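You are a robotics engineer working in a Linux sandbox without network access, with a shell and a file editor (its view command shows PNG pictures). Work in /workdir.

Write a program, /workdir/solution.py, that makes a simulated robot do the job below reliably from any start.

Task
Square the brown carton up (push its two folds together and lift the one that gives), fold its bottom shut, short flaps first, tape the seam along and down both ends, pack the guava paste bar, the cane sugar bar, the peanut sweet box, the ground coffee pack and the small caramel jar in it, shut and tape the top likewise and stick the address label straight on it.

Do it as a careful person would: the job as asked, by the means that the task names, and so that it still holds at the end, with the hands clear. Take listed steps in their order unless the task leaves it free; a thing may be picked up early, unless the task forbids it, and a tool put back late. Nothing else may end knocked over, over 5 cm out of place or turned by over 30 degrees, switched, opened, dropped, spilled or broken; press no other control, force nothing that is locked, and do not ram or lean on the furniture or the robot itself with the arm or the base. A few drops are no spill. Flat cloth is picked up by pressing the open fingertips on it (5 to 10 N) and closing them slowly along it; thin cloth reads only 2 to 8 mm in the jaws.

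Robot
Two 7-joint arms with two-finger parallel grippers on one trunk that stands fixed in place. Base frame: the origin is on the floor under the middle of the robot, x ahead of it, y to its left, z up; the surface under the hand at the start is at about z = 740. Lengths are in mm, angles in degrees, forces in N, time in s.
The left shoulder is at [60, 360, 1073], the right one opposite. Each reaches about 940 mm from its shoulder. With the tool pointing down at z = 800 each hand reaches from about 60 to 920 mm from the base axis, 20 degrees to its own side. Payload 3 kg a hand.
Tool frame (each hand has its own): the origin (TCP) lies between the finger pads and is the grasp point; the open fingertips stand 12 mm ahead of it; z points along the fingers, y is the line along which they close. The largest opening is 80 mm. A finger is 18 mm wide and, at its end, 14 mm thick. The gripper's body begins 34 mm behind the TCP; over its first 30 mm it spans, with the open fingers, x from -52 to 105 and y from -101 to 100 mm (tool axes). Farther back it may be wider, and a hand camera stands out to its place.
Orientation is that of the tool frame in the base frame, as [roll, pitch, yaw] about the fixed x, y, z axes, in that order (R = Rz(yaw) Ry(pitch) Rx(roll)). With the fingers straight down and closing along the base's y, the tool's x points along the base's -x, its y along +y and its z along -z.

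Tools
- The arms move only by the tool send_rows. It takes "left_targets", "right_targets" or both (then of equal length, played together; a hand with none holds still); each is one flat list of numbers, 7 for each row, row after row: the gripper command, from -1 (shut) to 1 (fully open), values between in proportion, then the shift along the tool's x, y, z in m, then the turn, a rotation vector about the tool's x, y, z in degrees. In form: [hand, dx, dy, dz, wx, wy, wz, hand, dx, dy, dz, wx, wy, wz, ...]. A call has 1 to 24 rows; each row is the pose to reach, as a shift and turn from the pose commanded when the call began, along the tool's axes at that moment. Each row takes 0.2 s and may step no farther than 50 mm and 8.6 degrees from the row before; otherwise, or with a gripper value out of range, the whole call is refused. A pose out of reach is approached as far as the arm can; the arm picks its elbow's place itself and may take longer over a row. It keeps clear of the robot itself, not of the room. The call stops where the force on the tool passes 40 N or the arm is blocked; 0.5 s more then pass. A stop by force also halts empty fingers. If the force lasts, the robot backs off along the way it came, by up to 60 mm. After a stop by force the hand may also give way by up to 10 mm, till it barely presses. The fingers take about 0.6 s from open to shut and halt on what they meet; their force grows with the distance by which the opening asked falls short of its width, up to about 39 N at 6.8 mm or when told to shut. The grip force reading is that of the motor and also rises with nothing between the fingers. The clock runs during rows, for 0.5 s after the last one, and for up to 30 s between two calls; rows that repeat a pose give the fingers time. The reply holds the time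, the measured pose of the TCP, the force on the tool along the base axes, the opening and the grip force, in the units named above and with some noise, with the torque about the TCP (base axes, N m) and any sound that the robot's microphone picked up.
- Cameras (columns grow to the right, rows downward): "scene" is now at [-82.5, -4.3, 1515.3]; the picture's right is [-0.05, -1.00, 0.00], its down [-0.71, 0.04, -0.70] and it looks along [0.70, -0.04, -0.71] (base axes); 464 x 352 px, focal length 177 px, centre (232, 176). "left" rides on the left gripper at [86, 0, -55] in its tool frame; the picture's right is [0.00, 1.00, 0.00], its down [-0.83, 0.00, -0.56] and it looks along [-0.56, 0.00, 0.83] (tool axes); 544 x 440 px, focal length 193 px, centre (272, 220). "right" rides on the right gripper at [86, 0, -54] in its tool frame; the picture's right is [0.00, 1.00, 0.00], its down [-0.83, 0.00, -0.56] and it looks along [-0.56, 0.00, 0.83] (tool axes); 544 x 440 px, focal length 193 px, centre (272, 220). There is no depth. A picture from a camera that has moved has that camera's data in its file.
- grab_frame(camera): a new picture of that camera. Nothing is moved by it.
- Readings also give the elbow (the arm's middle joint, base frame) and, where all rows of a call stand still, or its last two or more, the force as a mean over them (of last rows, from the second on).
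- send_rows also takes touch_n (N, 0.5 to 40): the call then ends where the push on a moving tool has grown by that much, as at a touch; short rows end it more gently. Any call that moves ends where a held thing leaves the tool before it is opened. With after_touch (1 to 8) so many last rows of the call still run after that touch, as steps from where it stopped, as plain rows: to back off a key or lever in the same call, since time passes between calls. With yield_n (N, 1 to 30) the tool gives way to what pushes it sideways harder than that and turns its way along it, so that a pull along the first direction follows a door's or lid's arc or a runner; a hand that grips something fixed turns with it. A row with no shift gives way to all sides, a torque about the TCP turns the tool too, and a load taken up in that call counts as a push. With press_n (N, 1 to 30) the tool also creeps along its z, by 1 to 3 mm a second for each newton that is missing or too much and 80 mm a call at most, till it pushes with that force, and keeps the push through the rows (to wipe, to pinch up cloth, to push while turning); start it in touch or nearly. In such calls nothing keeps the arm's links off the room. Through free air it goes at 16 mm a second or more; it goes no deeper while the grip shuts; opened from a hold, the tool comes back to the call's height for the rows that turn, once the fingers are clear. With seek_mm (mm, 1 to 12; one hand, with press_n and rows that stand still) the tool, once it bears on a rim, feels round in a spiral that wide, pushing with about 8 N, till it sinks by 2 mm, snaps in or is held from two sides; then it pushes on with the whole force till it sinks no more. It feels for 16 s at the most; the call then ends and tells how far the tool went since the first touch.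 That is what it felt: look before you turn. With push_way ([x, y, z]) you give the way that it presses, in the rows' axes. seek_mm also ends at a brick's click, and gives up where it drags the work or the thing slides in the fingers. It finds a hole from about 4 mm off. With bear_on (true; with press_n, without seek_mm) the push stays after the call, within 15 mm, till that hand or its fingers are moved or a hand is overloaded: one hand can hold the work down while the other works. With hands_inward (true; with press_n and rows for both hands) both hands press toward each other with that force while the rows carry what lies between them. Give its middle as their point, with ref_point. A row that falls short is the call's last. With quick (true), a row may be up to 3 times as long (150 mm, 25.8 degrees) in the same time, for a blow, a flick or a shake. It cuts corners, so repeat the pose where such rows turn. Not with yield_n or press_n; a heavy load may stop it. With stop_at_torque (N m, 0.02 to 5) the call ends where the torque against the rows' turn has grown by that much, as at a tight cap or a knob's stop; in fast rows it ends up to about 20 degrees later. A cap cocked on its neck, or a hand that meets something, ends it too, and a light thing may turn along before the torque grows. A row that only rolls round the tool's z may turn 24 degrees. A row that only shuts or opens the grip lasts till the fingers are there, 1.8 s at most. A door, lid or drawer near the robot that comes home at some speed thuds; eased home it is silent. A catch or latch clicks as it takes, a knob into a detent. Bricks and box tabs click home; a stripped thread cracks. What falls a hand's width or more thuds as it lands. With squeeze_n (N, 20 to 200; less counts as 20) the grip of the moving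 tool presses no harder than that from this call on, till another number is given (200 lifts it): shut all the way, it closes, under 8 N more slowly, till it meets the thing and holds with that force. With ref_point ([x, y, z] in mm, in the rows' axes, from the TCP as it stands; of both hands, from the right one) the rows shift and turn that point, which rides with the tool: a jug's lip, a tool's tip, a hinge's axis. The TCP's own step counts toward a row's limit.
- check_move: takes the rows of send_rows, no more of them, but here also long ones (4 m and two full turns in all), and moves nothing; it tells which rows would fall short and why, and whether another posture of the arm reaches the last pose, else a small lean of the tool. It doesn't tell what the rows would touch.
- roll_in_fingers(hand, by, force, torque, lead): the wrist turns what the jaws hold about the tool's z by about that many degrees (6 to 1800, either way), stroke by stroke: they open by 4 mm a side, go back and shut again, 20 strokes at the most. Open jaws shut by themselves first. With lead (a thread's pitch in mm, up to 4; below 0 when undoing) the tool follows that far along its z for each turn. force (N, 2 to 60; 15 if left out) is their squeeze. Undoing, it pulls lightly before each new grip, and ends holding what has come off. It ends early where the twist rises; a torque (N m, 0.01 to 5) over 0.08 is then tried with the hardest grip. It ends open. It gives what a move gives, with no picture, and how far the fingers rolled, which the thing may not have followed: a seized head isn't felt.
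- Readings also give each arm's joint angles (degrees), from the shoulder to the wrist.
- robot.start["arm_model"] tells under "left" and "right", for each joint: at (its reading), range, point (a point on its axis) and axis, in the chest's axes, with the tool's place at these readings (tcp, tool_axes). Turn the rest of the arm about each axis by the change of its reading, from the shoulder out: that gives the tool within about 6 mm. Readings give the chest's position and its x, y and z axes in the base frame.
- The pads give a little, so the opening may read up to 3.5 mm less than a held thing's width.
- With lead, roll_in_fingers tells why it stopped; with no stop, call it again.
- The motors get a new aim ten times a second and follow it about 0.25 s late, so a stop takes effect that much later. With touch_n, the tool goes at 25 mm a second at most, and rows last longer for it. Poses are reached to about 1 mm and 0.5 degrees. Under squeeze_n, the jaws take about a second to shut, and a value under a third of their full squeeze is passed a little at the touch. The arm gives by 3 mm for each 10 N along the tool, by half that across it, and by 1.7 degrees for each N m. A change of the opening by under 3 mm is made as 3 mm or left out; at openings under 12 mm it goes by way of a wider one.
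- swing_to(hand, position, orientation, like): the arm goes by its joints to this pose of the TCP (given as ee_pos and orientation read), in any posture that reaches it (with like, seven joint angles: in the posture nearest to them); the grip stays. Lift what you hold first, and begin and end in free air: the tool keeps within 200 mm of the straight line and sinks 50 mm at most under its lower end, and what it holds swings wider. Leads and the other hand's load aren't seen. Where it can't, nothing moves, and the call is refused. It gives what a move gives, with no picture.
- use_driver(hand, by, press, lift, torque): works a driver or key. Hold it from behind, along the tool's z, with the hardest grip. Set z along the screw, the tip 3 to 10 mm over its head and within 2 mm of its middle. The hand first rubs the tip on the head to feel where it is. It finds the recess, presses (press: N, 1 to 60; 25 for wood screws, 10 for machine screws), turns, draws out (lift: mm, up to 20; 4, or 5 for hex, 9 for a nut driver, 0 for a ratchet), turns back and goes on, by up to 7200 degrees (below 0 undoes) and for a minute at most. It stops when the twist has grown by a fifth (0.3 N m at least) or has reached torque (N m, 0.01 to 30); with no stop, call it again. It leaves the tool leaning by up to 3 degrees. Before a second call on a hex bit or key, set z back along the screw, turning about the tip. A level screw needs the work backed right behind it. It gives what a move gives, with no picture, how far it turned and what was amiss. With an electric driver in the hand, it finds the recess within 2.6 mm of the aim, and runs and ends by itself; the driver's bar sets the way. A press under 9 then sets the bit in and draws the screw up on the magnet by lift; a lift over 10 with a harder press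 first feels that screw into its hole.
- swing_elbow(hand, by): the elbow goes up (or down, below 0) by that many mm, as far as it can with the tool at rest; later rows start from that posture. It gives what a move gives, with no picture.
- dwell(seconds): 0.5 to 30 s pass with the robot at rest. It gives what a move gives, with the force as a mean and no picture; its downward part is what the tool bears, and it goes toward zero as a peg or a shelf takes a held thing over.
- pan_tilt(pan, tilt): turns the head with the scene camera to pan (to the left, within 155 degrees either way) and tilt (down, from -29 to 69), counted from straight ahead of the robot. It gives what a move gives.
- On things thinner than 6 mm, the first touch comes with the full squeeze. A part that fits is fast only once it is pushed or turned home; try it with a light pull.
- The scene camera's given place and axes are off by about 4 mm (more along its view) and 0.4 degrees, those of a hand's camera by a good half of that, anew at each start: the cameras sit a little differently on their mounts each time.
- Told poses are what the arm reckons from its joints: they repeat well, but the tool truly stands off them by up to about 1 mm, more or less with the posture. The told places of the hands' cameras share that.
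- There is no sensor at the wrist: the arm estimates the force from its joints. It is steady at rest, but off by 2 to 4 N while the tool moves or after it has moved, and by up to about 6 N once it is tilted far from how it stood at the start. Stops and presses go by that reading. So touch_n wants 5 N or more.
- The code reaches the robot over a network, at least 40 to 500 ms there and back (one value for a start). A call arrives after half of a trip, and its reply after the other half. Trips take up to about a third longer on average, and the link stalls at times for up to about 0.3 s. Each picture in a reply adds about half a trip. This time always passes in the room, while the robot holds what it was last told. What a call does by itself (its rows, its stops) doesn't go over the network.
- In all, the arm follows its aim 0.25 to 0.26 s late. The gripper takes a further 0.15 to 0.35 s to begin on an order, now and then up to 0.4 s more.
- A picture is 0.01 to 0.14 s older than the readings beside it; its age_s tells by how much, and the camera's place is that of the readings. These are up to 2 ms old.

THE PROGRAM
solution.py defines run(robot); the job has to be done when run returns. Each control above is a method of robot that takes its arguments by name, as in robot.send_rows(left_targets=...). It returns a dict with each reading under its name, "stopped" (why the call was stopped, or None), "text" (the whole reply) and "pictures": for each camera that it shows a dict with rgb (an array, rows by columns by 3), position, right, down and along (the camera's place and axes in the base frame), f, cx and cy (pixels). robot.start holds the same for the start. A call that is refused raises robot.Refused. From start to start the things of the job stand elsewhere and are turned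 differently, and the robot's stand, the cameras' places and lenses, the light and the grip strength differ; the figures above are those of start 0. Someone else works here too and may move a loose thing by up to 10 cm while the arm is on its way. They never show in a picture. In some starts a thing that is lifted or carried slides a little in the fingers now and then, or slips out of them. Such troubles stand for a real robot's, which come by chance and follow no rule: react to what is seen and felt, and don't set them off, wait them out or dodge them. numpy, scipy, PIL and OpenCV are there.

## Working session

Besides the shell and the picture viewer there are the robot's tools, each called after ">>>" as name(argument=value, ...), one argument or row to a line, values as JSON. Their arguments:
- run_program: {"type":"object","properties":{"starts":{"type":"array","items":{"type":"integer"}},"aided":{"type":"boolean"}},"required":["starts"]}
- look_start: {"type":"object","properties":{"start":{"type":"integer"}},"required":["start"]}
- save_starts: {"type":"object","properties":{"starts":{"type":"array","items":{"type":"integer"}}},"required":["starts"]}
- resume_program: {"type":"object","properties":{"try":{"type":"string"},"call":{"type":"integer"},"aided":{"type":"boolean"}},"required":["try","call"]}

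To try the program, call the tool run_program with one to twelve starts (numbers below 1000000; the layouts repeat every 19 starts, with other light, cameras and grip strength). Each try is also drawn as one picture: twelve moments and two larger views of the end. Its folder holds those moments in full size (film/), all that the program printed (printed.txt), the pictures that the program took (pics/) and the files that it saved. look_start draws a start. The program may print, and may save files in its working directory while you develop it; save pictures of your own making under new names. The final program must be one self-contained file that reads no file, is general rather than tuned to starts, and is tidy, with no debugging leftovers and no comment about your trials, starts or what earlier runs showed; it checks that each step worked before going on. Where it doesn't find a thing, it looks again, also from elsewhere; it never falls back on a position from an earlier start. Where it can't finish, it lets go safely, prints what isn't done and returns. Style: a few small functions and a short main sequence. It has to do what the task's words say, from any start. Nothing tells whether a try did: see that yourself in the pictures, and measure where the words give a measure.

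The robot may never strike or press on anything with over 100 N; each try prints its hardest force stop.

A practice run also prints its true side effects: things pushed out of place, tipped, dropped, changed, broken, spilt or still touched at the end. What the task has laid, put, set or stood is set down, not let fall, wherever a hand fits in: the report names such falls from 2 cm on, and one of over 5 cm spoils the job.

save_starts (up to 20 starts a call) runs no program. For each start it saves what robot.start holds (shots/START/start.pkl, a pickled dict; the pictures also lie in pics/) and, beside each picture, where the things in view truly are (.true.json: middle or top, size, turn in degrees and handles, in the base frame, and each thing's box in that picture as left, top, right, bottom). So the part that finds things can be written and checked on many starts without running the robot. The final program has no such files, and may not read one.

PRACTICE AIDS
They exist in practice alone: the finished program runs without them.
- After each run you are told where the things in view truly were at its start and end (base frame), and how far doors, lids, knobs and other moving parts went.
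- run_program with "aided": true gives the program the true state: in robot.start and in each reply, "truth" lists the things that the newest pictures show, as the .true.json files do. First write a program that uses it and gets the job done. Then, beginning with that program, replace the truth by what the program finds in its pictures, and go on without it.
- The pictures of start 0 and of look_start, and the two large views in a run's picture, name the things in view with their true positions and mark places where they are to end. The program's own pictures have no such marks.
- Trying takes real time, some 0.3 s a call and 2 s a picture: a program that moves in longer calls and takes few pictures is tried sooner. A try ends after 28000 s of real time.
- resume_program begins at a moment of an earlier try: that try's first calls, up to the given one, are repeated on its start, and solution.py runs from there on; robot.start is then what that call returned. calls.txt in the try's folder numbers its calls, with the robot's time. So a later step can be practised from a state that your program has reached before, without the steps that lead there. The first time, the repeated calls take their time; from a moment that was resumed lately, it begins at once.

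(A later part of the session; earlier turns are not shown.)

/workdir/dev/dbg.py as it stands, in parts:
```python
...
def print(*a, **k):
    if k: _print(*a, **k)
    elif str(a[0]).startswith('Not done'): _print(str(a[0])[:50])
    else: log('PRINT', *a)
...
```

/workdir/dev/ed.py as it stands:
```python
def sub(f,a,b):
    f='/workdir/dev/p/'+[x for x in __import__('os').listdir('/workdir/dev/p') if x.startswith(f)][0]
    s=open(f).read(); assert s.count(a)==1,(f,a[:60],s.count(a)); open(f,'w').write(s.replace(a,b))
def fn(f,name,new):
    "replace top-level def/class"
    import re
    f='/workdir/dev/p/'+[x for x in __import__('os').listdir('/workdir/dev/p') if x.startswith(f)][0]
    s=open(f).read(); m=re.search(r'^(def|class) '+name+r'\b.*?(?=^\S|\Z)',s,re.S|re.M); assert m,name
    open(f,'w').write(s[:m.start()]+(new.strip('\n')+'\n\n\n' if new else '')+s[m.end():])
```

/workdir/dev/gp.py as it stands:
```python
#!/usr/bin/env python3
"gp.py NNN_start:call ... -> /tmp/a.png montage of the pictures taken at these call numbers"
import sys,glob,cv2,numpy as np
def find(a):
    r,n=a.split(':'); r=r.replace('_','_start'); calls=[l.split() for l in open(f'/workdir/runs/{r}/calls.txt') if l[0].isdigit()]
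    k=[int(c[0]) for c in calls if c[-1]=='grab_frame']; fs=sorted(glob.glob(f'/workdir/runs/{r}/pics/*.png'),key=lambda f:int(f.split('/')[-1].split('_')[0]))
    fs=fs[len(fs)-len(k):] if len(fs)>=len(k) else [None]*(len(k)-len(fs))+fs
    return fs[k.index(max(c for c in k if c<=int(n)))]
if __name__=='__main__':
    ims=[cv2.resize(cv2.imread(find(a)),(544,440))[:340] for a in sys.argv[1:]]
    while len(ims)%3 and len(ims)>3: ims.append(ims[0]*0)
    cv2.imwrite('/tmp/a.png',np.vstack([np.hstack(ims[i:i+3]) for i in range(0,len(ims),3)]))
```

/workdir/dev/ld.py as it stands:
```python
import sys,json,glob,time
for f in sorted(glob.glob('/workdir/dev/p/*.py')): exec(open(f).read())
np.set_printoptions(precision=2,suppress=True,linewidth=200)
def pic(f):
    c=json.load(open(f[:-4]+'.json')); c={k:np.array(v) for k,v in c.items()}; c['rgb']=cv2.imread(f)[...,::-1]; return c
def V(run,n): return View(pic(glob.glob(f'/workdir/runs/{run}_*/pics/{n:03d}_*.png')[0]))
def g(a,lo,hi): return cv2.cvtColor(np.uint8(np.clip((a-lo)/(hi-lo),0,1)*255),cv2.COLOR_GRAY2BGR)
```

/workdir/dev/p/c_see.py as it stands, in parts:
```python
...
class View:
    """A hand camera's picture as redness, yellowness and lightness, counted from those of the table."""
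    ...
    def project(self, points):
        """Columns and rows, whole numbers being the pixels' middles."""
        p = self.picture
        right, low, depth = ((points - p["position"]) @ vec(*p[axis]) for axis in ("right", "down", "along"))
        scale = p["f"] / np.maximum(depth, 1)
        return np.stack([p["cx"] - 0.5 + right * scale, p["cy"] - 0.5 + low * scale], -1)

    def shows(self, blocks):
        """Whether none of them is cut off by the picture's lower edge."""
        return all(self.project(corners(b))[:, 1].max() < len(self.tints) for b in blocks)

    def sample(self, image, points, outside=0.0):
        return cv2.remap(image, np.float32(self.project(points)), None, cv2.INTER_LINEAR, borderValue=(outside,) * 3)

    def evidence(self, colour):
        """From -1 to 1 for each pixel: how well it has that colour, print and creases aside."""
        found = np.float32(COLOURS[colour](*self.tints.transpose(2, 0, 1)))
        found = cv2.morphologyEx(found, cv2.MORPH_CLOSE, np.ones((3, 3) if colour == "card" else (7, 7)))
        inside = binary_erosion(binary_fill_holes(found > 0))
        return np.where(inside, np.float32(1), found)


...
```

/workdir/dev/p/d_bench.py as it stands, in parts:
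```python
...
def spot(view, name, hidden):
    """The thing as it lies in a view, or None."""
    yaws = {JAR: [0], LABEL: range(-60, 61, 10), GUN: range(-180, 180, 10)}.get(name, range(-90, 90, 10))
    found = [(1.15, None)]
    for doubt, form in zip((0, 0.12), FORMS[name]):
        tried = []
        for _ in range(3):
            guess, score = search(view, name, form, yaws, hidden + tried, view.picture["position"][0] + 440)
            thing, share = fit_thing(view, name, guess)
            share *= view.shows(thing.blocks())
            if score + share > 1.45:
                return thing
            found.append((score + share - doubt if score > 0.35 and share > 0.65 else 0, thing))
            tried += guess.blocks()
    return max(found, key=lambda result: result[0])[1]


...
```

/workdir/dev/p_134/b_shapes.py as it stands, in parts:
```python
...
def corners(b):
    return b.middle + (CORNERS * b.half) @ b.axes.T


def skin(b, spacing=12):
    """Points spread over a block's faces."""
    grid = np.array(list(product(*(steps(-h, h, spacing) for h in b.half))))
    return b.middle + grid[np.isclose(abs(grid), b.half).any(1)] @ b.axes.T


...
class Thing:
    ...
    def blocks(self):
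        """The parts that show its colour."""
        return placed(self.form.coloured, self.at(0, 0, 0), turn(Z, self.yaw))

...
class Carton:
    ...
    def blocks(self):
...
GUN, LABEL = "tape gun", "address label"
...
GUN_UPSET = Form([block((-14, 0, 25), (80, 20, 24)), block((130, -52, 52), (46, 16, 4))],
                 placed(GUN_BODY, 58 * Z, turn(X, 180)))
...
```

```bash
cd /workdir/dev; cat p/g_* p/h_*
```

```text
# ---------------------------------------------------------------- the tape

GRIP, NOSE = 50.0, 233.0
GUN_TO_TOOL = down(X, 26)


def span(point):
    """The level distance from the right shoulder."""
    return np.linalg.norm((point - SHOULDERS["right"])[:2])


def gun_grasp(gun):
    """So pitched that the handle's end rests against the hand and the gun cannot swivel."""
    return gun.at(GRIP, 0, 29), turn(Z, gun.yaw) @ GUN_TO_TOOL, 40


def gun_stand(bench, obstacles, form=GUN_ON_PLATE):
    """The gun by its place, moved and turned just as far as the hand and the arm need to take it."""
    gun = bench.gun_place or bench.things[GUN]
    options = [replace(gun, x=gun.x + dx, y=gun.y + dy, yaw=gun.yaw - turned, form=form)
               for dx, dy, turned in product((0, 40, -40), (0, *range(10, 60, 5), *range(-120, 121, 20)), (0, 12))]

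    def clearance(option):
        return min(bench.grasp_room("right", gun_grasp(option), obstacles),
                   gap(np.vstack([skin(b, 30) for b in option.body()]), obstacles) + 12)

    return roomiest(sorted(options, key=gun.distance), clearance, 12)


def hold_gun(bench, grasp, leeway=4):
    bench.take("right", bench.approach("right", GUN, grasp), 22, leeway)
    bench.gun_place = bench.gun_place or bench.things[GUN]


def shift_gun(bench, goal):
    """Take the gun's handle from above in any way that there is room for, and bring the gun to a goal."""
    def grasp(gun, roll, along, twist, pitch):
        height = gun.form.coloured[0].middle[2] + 16 - (pitch + abs(roll)) / 3
        return gun.at(along, 0, height), down(heading(gun.yaw + twist), pitch, roll), 40 + abs(roll) / 2

    def clearance(style):
        return min(bench.grasp_room("right", way, bench.around(GUN)) for way in (grasp(gun, *style), grasp(goal, 0, *style[1:])))

    gun = bench.things[GUN]
    grips = (GRIP, 20, -20) if gun.form is GUN_ON_PLATE else (38, 10)
    styles = list(product((0, 15, -15, 28, -28), grips, (0, 180), (0, 20, -15, 35)))
    style = roomiest(styles, clearance, 9)
    if room([grasp(gun, *style)], bench.carton.blocks()) < 2:
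        aside = work_spot(bench)
        shift_carton(bench, aside["x"], aside["y"] + 110, aside["yaw"])
        bench.measure_carton()
        style = roomiest(styles, clearance, 9)
    hold_gun(bench, lambda gun: grasp(gun, *style), 4 + abs(style[0]) / 2)
    p, R, _ = grasp(goal, 0, *style[1:])
    if style[0] or goal.distance(bench.things[GUN]) > 70 or cs(goal.yaw - bench.things[GUN].yaw)[0] < 0.9:
        bench.shift("right", 110 * Z, step=12)
        bench.carry("right", p + 110 * Z, R)
        bench.lower("right", p)
    else:
        bench.move(right=(p + Z, R), step=8, swivel=2)
    bench.grip("right", 40)
    bench.shift("right", 150 * Z)
    bench.things[GUN] = goal


def turn_gun_over(bench):
    """Lift the upset gun by its handle's end until it hangs, and lay it down on its other side."""
    def grasp(gun, twist, pitch):
        return gun.at(-40, 0, 24), down(heading(gun.yaw + twist), pitch), 40

    def clearance(style):
        return bench.grasp_room("right", grasp(bench.things[GUN], *style), bench.around(GUN))

    styles = list(product((0, 180), (0, 20, -10)))
    if max(map(clearance, styles)) < 2:
        shift_gun(bench, gun_stand(bench, bench.around(GUN), GUN_UPSET))
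    twist, pitch = roomiest(styles, clearance, 6)
    hold_gun(bench, lambda gun: grasp(gun, twist, pitch))
    p, ahead, stand = bench.aim["right"][0], heading(bench.things[GUN].yaw), gun_stand(bench, bench.around(GUN))
    bench.move(right=[(p + 200 * (1 - c) * ahead + 300 * s * Z,) for c, s in map(cs, range(10, 81, 10))], step=20)
    camera = -heading(stand.yaw + twist)
    bench.carry("right", stand.at(110, 0, 340), down(camera))
    bench.move(right=[(stand.at(280 - 320 * s, 0, 287 * c + 29 * s + 2), down(camera, -48 * c * cs(twist)[0]))
                      for c, s in map(cs, range(0, 91, 6))], step=15, swivel=4)
    bench.grip("right", 40)
    bench.shift("right", 150 * Z)


def draw_gun_near(bench, by):
    """Draw the gun toward the robot with the fingertips on its roll."""
    body, R = bench.things[GUN].body(), down(X, 8)
    points, p = np.vstack([skin(b, 30) for b in body]), body[1].middle + (-25, 0, 52)
    shift = roomiest([vec(-by, y, 0) for y in (0, 40, -40, 80, -80)],
                     lambda option: gap(points + option, bench.around(GUN)), 10)
    bench.swing("right", *lifted((p, R)))
    bench.move(right=[(p + 30 * Z, R, 0), (p,)], step=15)
    bench.press("right", 15, -Z)
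    bench.rub("right", shift, 15, -Z, step=10)
    bench.shift("right", 150 * Z)


def find_gun(bench):
    bench.find(GUN)
    roll, handle = (span(bench.things[GUN].at(along, 0, 0)) for along in (130, 0))
    if handle > 800 and roll < min(handle + 60, 880):
        draw_gun_near(bench, handle - 750)
        bench.find(GUN)
    if bench.things[GUN].form is GUN_UPSET:
        turn_gun_over(bench)
        bench.find(GUN)
    require(bench.things[GUN].form is GUN_ON_PLATE, "the gun lies upside down")
    return bench.things[GUN]


def lay_out_for_taping(bench):
    """See that gun and carton lie where both arms can work."""
    gun, stand = find_gun(bench), gun_stand(bench, bench.obstacles(GUN))
    if gun.distance(stand) > 80 or bench.grasp_room("right", gun_grasp(gun), bench.around(GUN)) < 7:
        shift_gun(bench, gun_stand(bench, bench.around(GUN)))
    carton, spot = bench.carton, work_spot(bench)
    if (np.hypot(carton.x - spot["x"], (carton.y - spot["y"]) / 2) > 18 or abs(carton.yaw - spot["yaw"]) > 5
            or span(carton.at(END + 196, 0, 0)) > 853):
        shift_carton(bench, **spot)
        bench.measure_carton()


def take_gun(bench):
    hold_gun(bench, gun_grasp)
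    bench.shift("right", 30 * Z, step=8)
    bench.move(right=lifted(bench.aim["right"], 930))


def put_gun_down(bench, gun):
    p, R, _ = gun_grasp(gun)
    bench.move(right=[(vec(*p[:2], bench.carton.at(0, 0, 70)[2]), R), (p + 40 * Z,)])
    bench.lower("right", p - Z)
    require(bench.pose("right")[0][2] < p[2] + 12, "the gun does not get down to the table")
    bench.grip("right", 40)
    bench.shift("right", 230 * Z)
    bench.things[GUN] = gun


def hold_down(bench, u, w, R, height):
    """Keep the long flaps, and the carton with them, down with the left fingertips."""
    carton = bench.carton
    bench.move(left=[(carton.at(u, 150, height + 45), R, 80), (carton.at(u, w, height + 45),), (carton.at(u, w, height),)])
    bench.move(left=(carton.at(u, w, 20),), step=8)
    bench.press("left", 28, -Z, rows=10, bear_on=True)


def release(bench):
    bench.shift("left", 36 * Z, step=6)
    bench.move(left=(bench.carton.at(-70, 170, 120),))


class Roller:
    """Leads the gun's roller to places (u, z, slant). At slant 0 the gun points down, at 90 back along the seam."""

    def __init__(self, bench):
        self.bench, self.carton, self.offset = bench, bench.carton, vec(NOSE - GRIP, -31, 0)

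    def way(self, u, z, slant):
        c, s = cs(slant)
        gun = frame(-self.carton.w, -s * self.carton.u - c * Z)
        return self.carton.at(u, 0, z) - gun @ self.offset, gun @ GUN_TO_TOOL, 0

    def place(self):
        p, R = self.bench.pose("right")
        return p + R @ GUN_TO_TOOL.T @ self.offset - self.carton.at(0, 0, 0)

    def go(self, *places, step=6, **options):
        return self.bench.move(right=[self.way(*place) for place in places], step=step, **options)

    def feel_wall(self, *place):
        require(self.go(place, step=4, touch_n=5), "the roller finds no wall")
        return self.place() @ self.carton.u

    def feel_top(self):
        """Set the roller down on the top, which tells how much farther than thought it stands from the hand."""
        self.bench.press("right", 10, -Z, rows=7)
        farther = self.place()[2] - 15.5
        self.offset[0] += farther
        return farther

    def along_top(self, u):
        self.bench.rub("right", (self.way(u, 0, -4)[0] - self.bench.aim["right"][0]) * (1, 1, 0), 10, -Z, step=7)
        require(self.bench.width("right") < 25, "the roller has caught")


def tape_far_end(bench, roller):
    """Roll up the far wall and hop onto the top. Gives where the roller meets that wall."""
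    carton = bench.carton
    low = max(-46, TABLE + 64 - RIMS[carton.stance])
    p, R, _ = roller.way(175, low, 60)
    bench.move(right=(vec(780, carton.y - 260, 1085), roller.way(0, 0, 0)[1]))
    bench.swing("right", vec(*p[:2], 1050), R, [5 + carton.yaw, 62, 55, 70, 35, 45, -35])
    hold_down(bench, -70, 0, down(-carton.u, -10), 75)
    roller.go((175, low, 60), (168, low, 60), step=20)
    bench.sounds.clear()
    for depth in (5.5, 8):
        wall = roller.feel_wall(114, low, 60)
        roller.go(*[(wall - depth, low, 60)] * 2, (wall - depth, -18, 65), (wall - depth, 1, 68))
        if "rip" in bench.sounds:
            break
        roller.go((wall + 12, 1, 68), (wall + 12, low, 60))
    require("rip" in bench.sounds, "the tape has not taken hold")
    roller.go((wall + 2, 2, 68), (wall + 1, 15, 50), (wall - 7, 26, 25), step=12)
    bench.elbow("right", 1110)
    roller.go((wall - 15, 26, 10), step=12)
    bench.elbow("right", 1110)
    roller.go((54 + 0.4 * wall, 26, -4), (54 + 0.4 * wall, 22, -4), step=12)
    return wall - cs(60)[1] * roller.feel_top()


def tape_seam(bench, roller, wall):
    """Roll along the seam. Half way, the left hand gives way and holds the carton at its side instead."""
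    carton = bench.carton
    roller.along_top(25)
    release(bench)
    hold_down(bench, -30, 68, down(carton.w, -47), 35)
    roller.along_top(wall + 19)


def tape_near_end(bench, roller, wall):
    """Hop round the edge, roll down the near wall and tip the blade into the tape."""
    carton = bench.carton
    roller.go((wall + 15, 19, -4), (wall - 1, 17, -35), (wall - 9, 6, -58), (wall - 9, -3, -80), step=12)
    roller.go(*[(wall + 9, -3, -80)] * 3, (wall + 9, -41, -80), step=4)
    bench.sounds.clear()
    roller.go((wall + 5, -41, -55), (wall + 4, -41, -43))
    for depth in range(7, 24, 4):
        if "snap" not in bench.sounds:
            roller.go((wall + depth, -41, -43))
    roller.go((wall - 15, -41, -55))
    bench.move(right=[roller.way(wall - 20, 50, -70), (carton.at(-130, -130, 100), turn(Z, carton.yaw) @ GUN_TO_TOOL)])
    release(bench)


def taped(views, carton, u, z):
    """The share of these places along the seam that some view shows in a deeper colour than the card beside them."""
    points = np.array([[carton.at(*place) for place in np.broadcast(u, w, z)] for w in (-10, 10, -48, 48)])
    depths = [view.sample(view.tints[..., 0] + view.tints[..., 1], points) for view in views]
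    return np.any([depth[:2].min(0) > depth[2:].max(0) + 0.1 for depth in depths], axis=0).mean()


def check_tape(bench):
    """Look from all four sides, since the tape's gloss hides it from some."""
    carton = bench.measure_carton(near=90, far=90, left=90, right=90)
    views = [bench.view(hand) for hand in SIDES]
    for hand, side in SIDES.items():
        bench.swing(hand, carton.at(-side * 130, 0, 100), down(-side * carton.u, -5))
        views.append(bench.view(hand))
        require(taped(views[-1:], carton, -side * (END + 2), steps(-14, -34, 2)) > 0.8, "an end is not taped")
    require(taped(views, carton, steps(-108, 108, 6), 3) > 0.94, "the seam is not taped")


def tape_shut(bench):
    lay_out_for_taping(bench)
    bench.swing("left", bench.carton.at(-70, 150, 170), down(-bench.carton.u, -10))
    take_gun(bench)
    roller = Roller(bench)
    wall = tape_far_end(bench, roller) - 2 * END - 27
    tape_seam(bench, roller, wall)
    tape_near_end(bench, roller, wall)
    stand = gun_stand(bench, bench.around(GUN))
    try:
        put_gun_down(bench, stand)
    except Failed:
        let_go(bench)
        attempt(bench, "put the gun down", partial(return_gun, goal=stand))
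    check_tape(bench)


def return_gun(bench, goal=None):
    """Bring the gun back to its place if it has strayed or fallen."""
    gun, goal = find_gun(bench), goal or bench.gun_place
    if bench.fallen or max(np.linalg.norm(goal.at(along, 0, 0) - gun.at(along, 0, 0)) for along in (0, 130)) > 30:
        shift_gun(bench, goal)


# ---------------------------------------------------------------- turning the carton over

def round_corners(x, y, z, yaw, apart):
    """Both hands' open fingers round two opposite upright edges of the carton."""
    def way(side):
        out = -side * heading(yaw - 45)
        return vec(x, y, z) + side * turn(Z, yaw) @ vec(-120, 88.5, 0) + (apart - 16) * out, down(out), 50 + 12 * (apart > 10)
    return {hand: way(side) for hand, side in SIDES.items()}


def on_end_walls(x, y, z, roll_, apart):
    """Both hands' fingertips on the end walls of the carton, which lies along y and is rolled about it."""
    c, s = cs(np.interp(roll_, (0, 180), (8, -8)))

    def way(out):
        R = turn(Y, roll_) @ frame(-c * out - s * Z, s * out - c * Z)
        return vec(x, y, z) + (123.6 + 9 * abs(s) + apart) * out - 12 * R[:, 2], R, 80
    return {hand: way(side * Y) for hand, side in SIDES.items()}


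def carry_between(bench, hold, places, squeeze):
    """Close in on the carton with both hands, take it through the places and let go."""
    bench.move(**hold(*places[0], 18))
    bench.move(**hold(*places[0], 5), step=8)
    bench.move(**hold(*places[0], -squeeze), step=2.5)
    for start, end in zip(places, places[1:]):
        bench.move(**in_turn(*(hold(*place, -squeeze) for place in np.linspace(start, end, 7)[1:])), step=20, swivel=6)
    bench.move(**hold(*places[-1], 18), step=6)
    bench.move(**hold(*places[-1][:2], 1030, places[-1][3], 18))


def shift_carton(bench, x, y, yaw):
    """Slide the carton, its upper flaps folded in, along the table."""
    carton, z = bench.carton, RIMS[bench.carton.stance] - 10
    for hand, (p, R, _) in round_corners(carton.x, carton.y, 1030, carton.yaw, 18).items():
        bench.swing(hand, p, R)
    bench.move(**round_corners(carton.x, carton.y, z + 73, carton.yaw, 18))
    carry_between(bench, round_corners, [(carton.x, carton.y, z, carton.yaw), (x, y, z, yaw)], 1)
    bench.carton = replace(carton, x=x, y=y, yaw=yaw)


def turn_over(bench):
    carton = bench.carton

    def clearance(spot):
        hands = [*on_end_walls(*spot, 848, 0, 25).values(), *on_end_walls(*spot, 821, 180, 18).values()]
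        footprint = block((*spot, TABLE + 10), (2 * SIDE, 2 * END + 30, 20))
        return min(room(hands, bench.obstacles()), gap(skin(footprint), bench.obstacles()))

    x, y = roomiest([(x, y) for y in nearest_first(carton.y, -130, 130, 10) for x in (630, 612)], clearance, 5)
    shift_carton(bench, x, y, -90)
    bench.move(**on_end_walls(x, y, 1020, 0, 25))
    carry_between(bench, on_end_walls, [(x, y, z, roll_) for z, roll_ in (
        (848, 0), (950, 0), (950, 90), (950, 180), (840, 180), (821, 180))], 6)
    bench.carton = Carton(x, y, -90, "upright")
    bench.measure_carton()


def move_to_work_spot(bench):
    """Lead the open carton by its right long flap."""
    carton, goal = bench.carton, replace(bench.carton, **work_spot(bench))

    def pinch(share, height):
        there = replace(carton, **{name: np.interp(share, (0, 1), (getattr(carton, name), getattr(goal, name)))
                                   for name in ("x", "y", "yaw")})
        return there.at(0, -SIDE, height), down(there.u)

    bench.park("left")
    bench.swing("right", *pinch(0, 190))
    bench.move(right=[(*pinch(0, 135), 40), pinch(0, 65)])
    bench.grip("right", 0)
    bench.move(right=[pinch(share, 67) for share in np.linspace(0, 1, 9)], step=12)
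    bench.grip("right", 40)
    bench.move(right=pinch(1, 190))
    bench.carton = goal
    carton = bench.measure_carton()
    require(np.hypot(carton.x - goal.x, carton.y - goal.y) < 15, "the carton has not come along")
```

```bash
cd /workdir/dev; cat p/i_* p/j_* p/k_*; cat t53.py vis.py sm.sh
```

```text
# ---------------------------------------------------------------- packing

# The flattest bars lie at the ends, where the short flaps dip in as they are folded.
Slot = namedtuple("Slot", "u w z pitches roll facing")
SLOTS = {GUAVA: Slot(64, -14, -52, (10,), -28, 1), CANE: Slot(-64, -14, -54, (10,), 28, 1),
         PEANUT: Slot(0, 27, -66, (31,), 0, 1), COFFEE: Slot(0, 27, -28, (26, 18, 38), 0, 1),
         JAR: Slot(0, -51, -41, (31,), 0, -1)}
Style = namedtuple("Style", "twist pitch roll by_its_end", defaults=(0, False))
ANY_STYLE = [Style(twist + half, pitch, roll, by_its_end)
             for roll, by_its_end in ((0, False), (0, True), (10, False), (-10, False), (20, False), (-20, False))
             for twist in (0, 15, -15, 30, -30) for pitch in (26, 10, 38) for half in (0, 180)]


def goods_grasp(name, thing, style):
    (length, width, height), (twist, pitch, roll, by_its_end) = GOODS[name], style
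    along = by_its_end * np.sign(cs(twist)[0]) * (18 - length / 2)
    opening = min(80, width + (28 if twist % 180 and name != JAR else 20))
    return thing.at(along, 0, height - (pitch > 12) * 4), down(heading(thing.yaw + twist), pitch, roll), opening


def best_grasp(bench, name, thing, styles):
    """The style in which to take a thing, and the room that this leaves."""
    def clearance(style):
        return bench.grasp_room("left", goods_grasp(name, thing, style), bench.around(name), ease=0.3)

    style = roomiest(styles, clearance, 4)
    return style, clearance(style)


def packing_styles(name):
    return [Style(twist, pitch) for pitch in SLOTS[name].pitches
            for twist in range(0, 360, 20 if name == JAR else 180)]


def lift_goods(bench, name, style):
    way = bench.approach("left", name, lambda thing: goods_grasp(name, thing, style))
    bench.take("left", way, GOODS[name][1], 4 + abs(style.roll) / 2)
    bench.shift("left", 40 * Z, step=12)


def set_down(bench, name, p):
    bench.move(left=(p + 60 * Z,))
    bench.lower("left", p)
    require(bench.pose("left")[0][2] < p[2] + 10, "something is under it")
    bench.grip("left", GOODS[name][1] + 10)
    bench.shift("left", 200 * Z)


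def work_clearance(bench):
    """A function that tells how far blocks keep from where the carton is going to be worked on."""
    area = skin(block((610, work_spot(bench)["y"] + 140, TABLE), (280, 200, 10)), 20)
    if bench.carton.stance != "lying":
        return partial(gap, area)
    flat = flat_spot(bench.obstacles(*GOODS))
    return lambda blocks: min(gap(area, blocks), flat_clearance(flat, blocks) - 9)


def bring_into_the_open(bench, name, neighbours_too=True):
    """Take a thing in whatever way it can be taken, and put it where the hand has room."""
    thing, from_work = bench.things[name], work_clearance(bench)
    style, _ = best_grasp(bench, name, thing, ANY_STYLE)
    others = [other for other in GOODS if other != name and other in bench.things]
    if others and neighbours_too and room([goods_grasp(name, thing, style)], bench.obstacles(name)) < 0:
        bring_into_the_open(bench, min(others, key=lambda other: thing.distance(bench.things[other])), False)
        style, _ = best_grasp(bench, name, thing, ANY_STYLE)
    level = style._replace(twist=0, roll=0)

    def clearance(spot):
        body, = replace(spot, form=Form(bar(*GOODS[name]))).blocks()
        free = min(gap(skin(body), bench.obstacles(name)) - 15, from_work([body]) - 10)
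        if free < 0:
            return free - 50
        return min(free, *(bench.grasp_room("left", goods_grasp(name, spot, way), bench.around(name), ease=1)
                           for way in (level, packing_styles(name)[0])))

    edge = left_edge(*next(bench.lookouts("left")))
    spots = [replace(thing, x=x, y=y, yaw=yaw)
             for x, y, yaw in product(range(600, 790, 30), np.arange(250, edge - 85, 30), (0, 90))]
    spot = roomiest(sorted(spots, key=thing.distance), clearance, 12)
    lift_goods(bench, name, style)
    p, R, _ = goods_grasp(name, spot, level)
    bench.shift("left", 50 * Z)
    bench.carry("left", p + 90 * Z, R)
    set_down(bench, name, p)
    bench.find(name)


def make_room(bench):
    from_work = work_clearance(bench)
    for name in sorted(GOODS, key=lambda name: -bench.things[name].y):
        if from_work(bench.things[name].body()) < 0:
            bring_into_the_open(bench, name)


def pack(bench, name):
    carton, slot = bench.measure_carton(), SLOTS[name]
    bench.find(name)
    if best_grasp(bench, name, bench.things[name], packing_styles(name))[1] < 1:
        bring_into_the_open(bench, name)
    style, _ = best_grasp(bench, name, bench.things[name], packing_styles(name))
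    lift_goods(bench, name, style)
    p, R = carton.at(slot.u, slot.w, slot.z), down(slot.facing * carton.w, style.pitch, slot.facing * slot.roll)
    bench.move(left=lifted(bench.aim["left"]))
    bench.swing("left", vec(640, carton.y + 280, 1000), down(Y, style.pitch))
    bench.move(left=(vec(*p[:2], 990), R))
    set_down(bench, name, p)
    del bench.things[name]
# ---------------------------------------------------------------- the label

BESIDE_SEAM = -42.0


def along_label(way, slope, aside):
    """Pointing along a level direction and down by slope, one finger above the other, the wrist swung aside."""
    c, s = cs(slope)
    return frame(c * way - s * Z, np.cross(Z, way)) @ turn(Y, aside)


def take_label(bench):
    """Pinch the end that overhangs the feeder and peel the label off. Gives how far the wrist is aside."""
    bench.park("left")
    bench.find(LABEL)
    label = bench.things[LABEL]
    aside = np.interp(label.yaw - bearing(label.at(0, 0, 0) - SHOULDERS["right"]), (-10, 46), (48, 16))
    p, R, opening = bench.approach("right", LABEL, lambda label: (
        label.at(-49, 0, 86), along_label(heading(label.yaw), 40, aside), 30), [-25, 20, 0, 115, 80, 55, -14])
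    back = -37 * heading(bench.things[LABEL].yaw)
    bench.move(right=[(p + back + 60 * Z, R), (p + back,)])
    bench.move(right=(p,), step=8)
    bench.move(right=[(p + 9 * Z, R, 0)] * 6)
    bench.shift("right", 18 * Z, step=6)
    bench.move(right=[(p + 0.2 * back + 77 * Z,), (p + back + 140 * Z,)], step=9)
    bench.shift("right", 100 * Z)
    return aside


def lay_label(bench, aside):
    """Touch down the label's free end and lay it about that end.

    The jaws then open wide, which takes the finger that it sticks to down to the carton and peels it off.
    """
    carton = bench.carton
    R = along_label(carton.u, 55, aside)

    def held(u, z):
        return carton.at(u, BESIDE_SEAM, z), R

    bench.swing("right", vec(640, -300, 1080), down(-Y))
    bench.swing("right", *held(4, 200), [-5, 17, 38, 120, -100, 22, -120])
    bench.move(right=held(4, 109), step=10)
    bench.move(right=[held(7, 99), held(-21, 79), held(-36, 55), held(-39, 43)], step=5)
    bench.move(right=[(*held(0.37 * opening - 39, 43), opening) for opening in range(14, 71, 4)])
    bench.move(right=[held(-48, 43), held(-70, 55)], step=2.5)
    bench.move(right=held(-123, 148), step=10)


def label_on_top(bench):
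    """The label as the right hand sees it lying on the carton, or None."""
    x, y, z = bench.carton.at(0, BESIDE_SEAM, 2)
    guess = Thing(x, y, bench.carton.yaw, Form([PAPER._replace(middle=(z - TABLE) * Z)]))
    label, share = fit_thing(bench.view("right"), LABEL, guess)
    return label if share > 0.85 else None


def place_label(bench):
    aside = take_label(bench)
    for _ in range(3):
        lay_label(bench, aside)
        if label_on_top(bench):
            return
        bench.grip("right", 0)  # its glue keeps it on the lower finger
    raise Failed("the label is not on the carton")


def press_label_on(bench):
    """Dab it all over, since rubbing would drag the carton along."""
    carton = bench.carton
    R = down(-carton.u)
    bench.swing("right", carton.at(48, BESIDE_SEAM, 140), R)
    for opening, first in ((10, 47), (44, -47)):
        for u in np.linspace(first, -first, 6):
            bench.move(right=[(carton.at(u, BESIDE_SEAM, 24), R, opening)] * 2)
            bench.press("right", 8, -Z, rows=7)
            bench.shift("right", 12 * Z)
    bench.shift("right", 120 * Z)
    label = label_on_top(bench)
    require(label and abs(label.yaw - carton.yaw) < 6, "the label does not lie straight on the carton")


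# ---------------------------------------------------------------- the job

def survey(bench):
    bench.park()
    bench.find_flat_carton()
    bench.find(GUN, LABEL)
    bench.find(*GOODS)


def let_go(bench):
    """Put what a hand still holds back where it was taken, and bring both hands up and away."""
    for hand in ("right", "left"):
        p, R = bench.pose(hand)
        bench.aim[hand] = (p, R, bench.aim[hand][2])
        holds = bench.aim[hand][2] == 0 and bench.width(hand) > 15
        if not holds:
            bench.grip(hand, max(bench.aim[hand][2], 30))
        with suppress(Failed):
            bench.shift(hand, 40 * Z, step=6)
        bench.withdraw(hand)
        if holds:
            p, R, opening = bench.taken
            bench.carry(hand, *lifted(bench.taken, 1080))
            bench.move(**{hand: (p + 30 * Z,)})
            bench.lower(hand, p)
            bench.grip(hand, opening)
            bench.shift(hand, 230 * Z)
        bench.park(hand)


def attempt(bench, title, step):
    """Do a step, and after trouble look at the carton afresh and do it again. True once it is done."""
    for tries in range(8):
        try:
            if tries:
                let_go(bench)
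                if bench.carton and bench.carton.stance != "lying":
                    bench.measure_carton(turns=(-25, 25, -50, 50))
            step(bench)
            return True
        except (Failed, bench.robot.Refused) as trouble:
            print(f"Trouble at '{title}': {trouble}")
    return False


STEPS = [("find the things", survey), ("make room", make_room),
         ("square the carton up", square_up), ("stand it bottom up", stand_up),
         ("spread the long bottom flaps", spread_long_flaps), ("fold the short bottom flaps", shut_short_flaps),
         ("fold the long bottom flaps", shut_long_flaps), ("tape the bottom", tape_shut),
         ("turn the carton over", turn_over), ("set it straight", move_to_work_spot),
         ("spread the long top flaps", spread_long_flaps), ("spread the short top flaps", spread_short_flaps),
         *((f"pack the {name}", partial(pack, name=name)) for name in SLOTS),
         ("fold the short top flaps", shut_short_flaps), ("fold the long top flaps", shut_long_flaps),
         ("tape the top", tape_shut), ("lay the label on it", place_label), ("press the label on", press_label_on),
         ("put the gun back", return_gun), ("clear the hands", Bench.park)]


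def run(robot):
    bench = Bench(robot)
    for number, (title, step) in enumerate(STEPS):
        if not attempt(bench, title, step):
            print("Not done: " + "; ".join(title for title, _ in STEPS[number:-1]))
            attempt(bench, "let go", let_go)
            return


from ld import *
from gp import find
ims=[]
for a in sys.argv[1:]:
    v=View(pic(find(a))); im=np.ascontiguousarray(v.picture['rgb'][:268,:,::-1]).copy()
    ims.append(np.hstack([im,g(v.evidence(GUN),-1,1)[:268],g(v.evidence('card'),-1,1)[:268]]))
cv2.imwrite('/tmp/a.png',np.vstack(ims))
from ld import *
import re,os
from multiprocessing import Pool
LAY=json.load(open('lay.json'))
KEY={COFFEE:'coffee',PEANUT:'peanut',GUAVA:'guava',CANE:'cane',JAR:'jar',GUN:'gun',LABEL:'label'}
def cases():
    out=[];seen=set()
    for d in sorted(glob.glob('/workdir/runs/1*_start*'),reverse=True):
        s=int(d.split('start')[1])
        if s in seen or not os.path.exists(d+'/pics/006_left.png') or not os.path.exists(d+'/pics/005_right.png') or not os.path.exists(d+'/pics/003_left.png'): continue
        if abs(json.load(open(d+'/pics/006_left.json'))['position'][2]-1155)>8: continue
        seen.add(s); out+= [(s,d+'/pics/006_left.png'),(s,d+'/pics/005_right.png')]
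    if 'shots' in sys.argv:
        for d in glob.glob('/workdir/shots/*'):
            out+=[(int(d.split('/')[-1]),d+'/pics/000_left.png')]
    return out
def one(c):
    s,f=c; v=View(pic(f)); L=LAY[str(s%19)]; hidden=Carton(*L['flat'],'lying',2).blocks()+(Thing(*L['gun'],FORMS[GUN][0]).body()+Thing(*L['label'],FORMS[LABEL][0]).body() if 'left' in f else []); res=[]
    for n in (GOODS if 'left' in f else (GUN,LABEL)):
        t=L[KEY[n]]; tt=Thing(*t,FORMS[n][0])
        px=v.project(np.vstack([corners(b) for b in tt.blocks()]))
        if px.min()<0 or px[:,0].max()>543 or px[:,1].max()>v.tints.shape[0]: continue
        th=spot(v,n,hidden)
        if th: hidden=hidden+th.body()
        _,share=fit_thing(v,n,tt)
        res.append((s,f.split('/')[2],KEY[n],round(share,2),None if th is None else round(th.distance(tt),1)))
    return res
if __name__=='__main__':
    R=sum(Pool(2).map(one,cases()),[])
    for k in KEY.values():
        r=[x for x in R if x[2]==k]; sh=np.array([x[3] for x in r])
        if len(r): print(k,len(r),'share',np.percentile(sh,[0,10,50]),'err50/max',np.percentile([x[4] for x in r if x[4] is not None],[50,90]),'bad',[(x[0],x[1][0],x[3],x[4]) for x in r if x[4] is None or x[4]>12])
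#!/bin/bash
# sm.sh RUN : failure summary of a sweep
for d in /workdir/runs/$1_start*; do echo "== $(basename $d) last: $(grep '^STEP' $d/log.txt | tail -1) | $(head -c 200 $d/printed.txt | tr '\n' ' ')"; grep "^FAIL" $d/log.txt | sed -E 's/\(the readings[^@]*//; s/>move>.*//; s/>go>.*//; s/Failed //; s/stopped in row//; s/the force on the tool passed its limit at//' | cut -c1-170 | uniq -c; done
```

```bash
cd /workdir/dev; cp -r p p_143; cat ld.py gp.py | head -60; python3 t53.py 134_143:173 143_143:175 143_143:182 143_143:213 121_119:181
```

```text
import sys,json,glob,time
for f in sorted(glob.glob('/workdir/dev/p/*.py')): exec(open(f).read())
np.set_printoptions(precision=2,suppress=True,linewidth=200)
def pic(f):
    c=json.load(open(f[:-4]+'.json')); c={k:np.array(v) for k,v in c.items()}; c['rgb']=cv2.imread(f)[...,::-1]; return c
def V(run,n): return View(pic(glob.glob(f'/workdir/runs/{run}_*/pics/{n:03d}_*.png')[0]))
def g(a,lo,hi): return cv2.cvtColor(np.uint8(np.clip((a-lo)/(hi-lo),0,1)*255),cv2.COLOR_GRAY2BGR)
#!/usr/bin/env python3
"gp.py NNN_start:call ... -> /tmp/a.png montage of the pictures taken at these call numbers"
import sys,glob,cv2,numpy as np
def find(a):
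    r,n=a.split(':'); r=r.replace('_','_start'); calls=[l.split() for l in open(f'/workdir/runs/{r}/calls.txt') if l[0].isdigit()]
    k=[int(c[0]) for c in calls if c[-1]=='grab_frame']; fs=sorted(glob.glob(f'/workdir/runs/{r}/pics/*.png'),key=lambda f:int(f.split('/')[-1].split('_')[0]))
    fs=fs[len(fs)-len(k):] if len(fs)>=len(k) else [None]*(len(k)-len(fs))+fs
    return fs[k.index(max(c for c in k if c<=int(n)))]
if __name__=='__main__':
    ims=[cv2.resize(cv2.imread(find(a)),(544,440))[:340] for a in sys.argv[1:]]
    while len(ims)%3 and len(ims)>3: ims.append(ims[0]*0)
    cv2.imwrite('/tmp/a.png',np.vstack([np.hstack(ims[i:i+3]) for i in range(0,len(ims),3)]))
```

View /tmp/a.png

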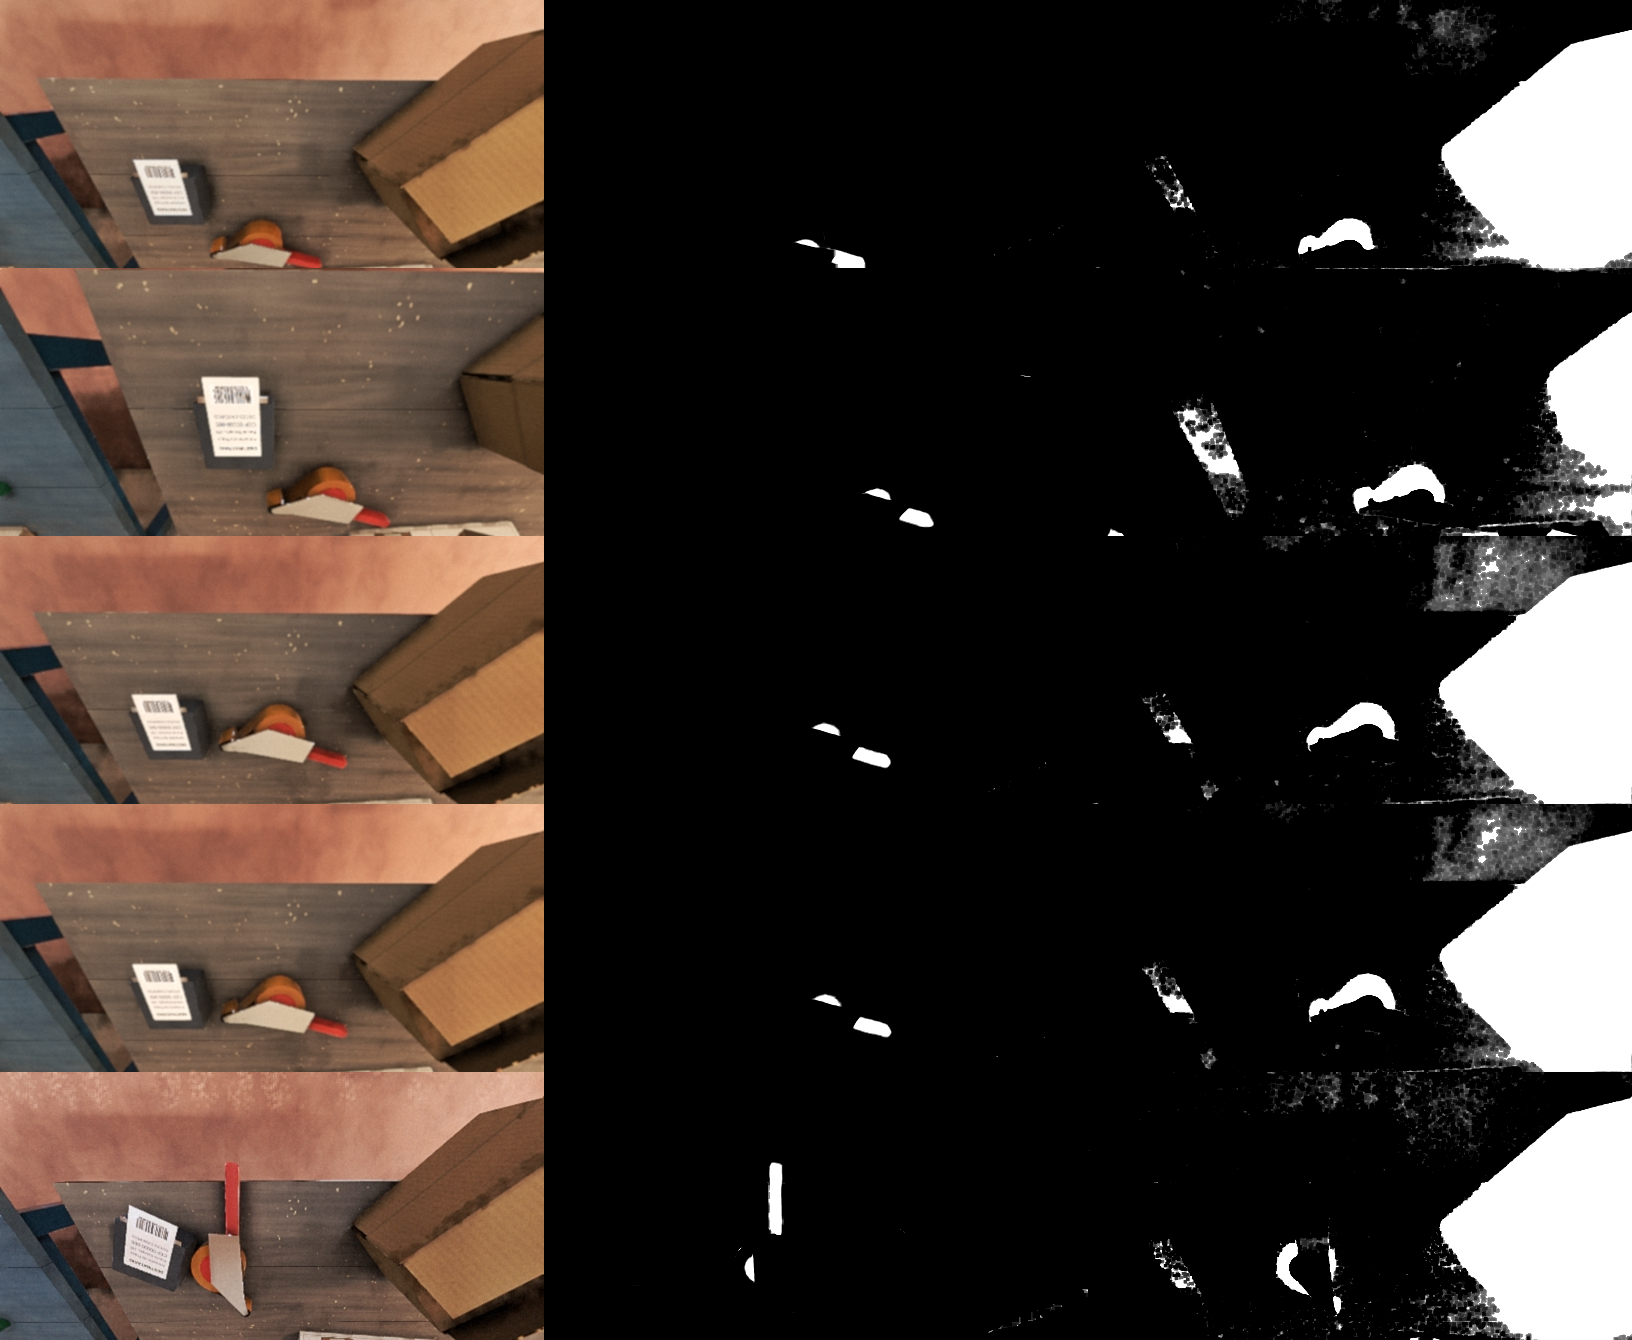

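```bash
cd /workdir/dev; cat > /tmp/e.py <<'E'
from ed import sub,fn
sub('c_','''    def shows(self, blocks):
        """Whether none of them is cut off by the picture's lower edge."""
        return all(self.project(corners(b))[:, 1].max() < len(self.tints) for b in blocks)
''','''    def shows(self, colour, blocks):
        """Whether each of them has some of the colour, and none is cut off by the picture's lower edge."""
        found = self.evidence(colour)
        return all(self.project(corners(b))[:, 1].max() < len(found) and self.sample(found, skin(b, 8)[None]).max() > 0
                   for b in blocks)
''')
sub('d_','view.shows(thing.blocks())','view.shows(name, thing.blocks())')
E
cp /tmp/e.py e_tmp.py; python3 e_tmp.py
cat > t54.py <<'E'
from ld import *
from gp import find
ims=[]
for a in sys.argv[1:]:
    v=View(pic(find(a))); im=np.ascontiguousarray(v.picture['rgb'][:300,:,::-1]).copy()
    t=spot(v,GUN,[])
    print(a,None if t is None else (round(t.x),round(t.y),round(t.yaw),t.form is GUN_UPSET))
    im=cv2.resize(im,None,fx=1.5,fy=1.5)
    if t:
        for b in t.blocks():
            cv2.polylines(im,[cv2.convexHull(np.int32(v.project(corners(b))*1.5))],True,(0,255,0),1)
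    ims.append(im)
while len(ims)%2: ims.append(ims[0]*0)
cv2.imwrite('/tmp/a.png',np.vstack([np.hstack(ims[i:i+2]) for i in range(0,len(ims),2)]))
E
python3 t54.py 134_143:173 143_143:175 143_143:182 143_143:213 121_119:181; grep -n "FIT.*gun\|TRUE.*gun\|gun" /workdir/runs/143_start143/log.txt | head -30 | cut -c1-200
```

```text
134_143:173 None
143_143:175 (939, -241, -108, True)
143_143:182 (804, -202, -108, True)
143_143:213 (806, -199, -107, True)
121_119:181 (597, -404, -6, True)
3:FIT 173 tape gun 0.44 852 -362 47
4:FIT 173 tape gun 0.81 932 -245 56
5:FIT 173 tape gun 0.44 850 -362 46
6:FIT 173 tape gun 0.92 936 -246 -108
7:FIT 173 tape gun 0.91 935 -248 -107
8:FIT 173 tape gun 0.91 935 -248 -107
10:FIT 175 tape gun 0.38 844 -357 40 | err -93.0 -111.2 151.0 tilt 176
11:FIT 175 tape gun 0.32 932 -236 -128 | err -5.0 10.0 -17.0 tilt 176
12:FIT 175 tape gun 0.62 960 -207 52 | err 23.0 39.0 162.7 tilt 176
13:FIT 175 tape gun 0.84 939 -241 -108 | err 2.0 5.2 2.8 tilt 176
14:FIT 175 tape gun 0.86 948 -217 72 | err 11.0 28.8 -177.5 tilt 176
15:FIT 175 tape gun 0.84 939 -242 -109 | err 2.2 3.5 2.3 tilt 176
16:  176 t376 draw_gun_near>swing r[800 -354 960] F[-1 1 1] w29.9 q[-11 37 14 85 -10 52 -174]
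17:  177 t378 find_gun>draw_gun_near r[846 -356 822] F[0 1 0] w0.0
18:  178 t381 draw_gun_near>press r[847 -356 810] F[-6 0 17] w0.0
19:  179 t385 draw_gun_near>rub r[713 -316 809] F[6 0 15] w0.0
20:  180 t386 find_gun>draw_gun_near r[709 -316 949] F[-1 2 1] w0.0
22:FIT 182 tape gun 0.37 721 -309 43 | err -83.0 -107.8 152.8 tilt 176
23:FIT 182 tape gun 0.37 717 -314 44 | err -87.0 -113.5 154.0 tilt 176
24:FIT 182 tape gun 0.33 801 -192 -130 | err -3.0 8.8 -19.8 tilt 176
25:FIT 182 tape gun 0.78 812 -176 72 | err 8.5 25.0 -178.5 tilt 176
26:FIT 182 tape gun 0.78 812 -176 71 | err 8.0 24.5 -179.0 tilt 176
27:FIT 182 tape gun 0.92 804 -202 -108 | err 0.0 -0.5 1.9 tilt 176
30:FIT 185 tape gun 1.00 814 -176 71 | err 9.5 24.5 -179.2 tilt 176
32:  186 t400 hold_gun>take r[796 -228 801] F[0 0 -1] w40.0
33:  187 t403 hold_gun>take r[801 -216 770] F[-2 -3 8] w40.0
35:  189 t412 find_gun>turn_gun_over r[846 -84 1048] F[0 0 -5] w21.8 right hand out of reach, approached as far as the arm can: row 21 (row 21: joint 7 at its end (1 is at the shoulder); short by 13.0
36:FAIL 7 tape the bottom Failed a pose was out of reach @ tape_shut>lay_out_for_taping>find_gun>turn_gun_over>move><genexpr>>play>require
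59:FIT 213 tape gun 0.36 716 -311 40 | err -91.0 -112.2 149.0 tilt 176
60:FIT 213 tape gun 0.37 716 -313 42 | err -90.5 -114.0 151.0 tilt 176
```

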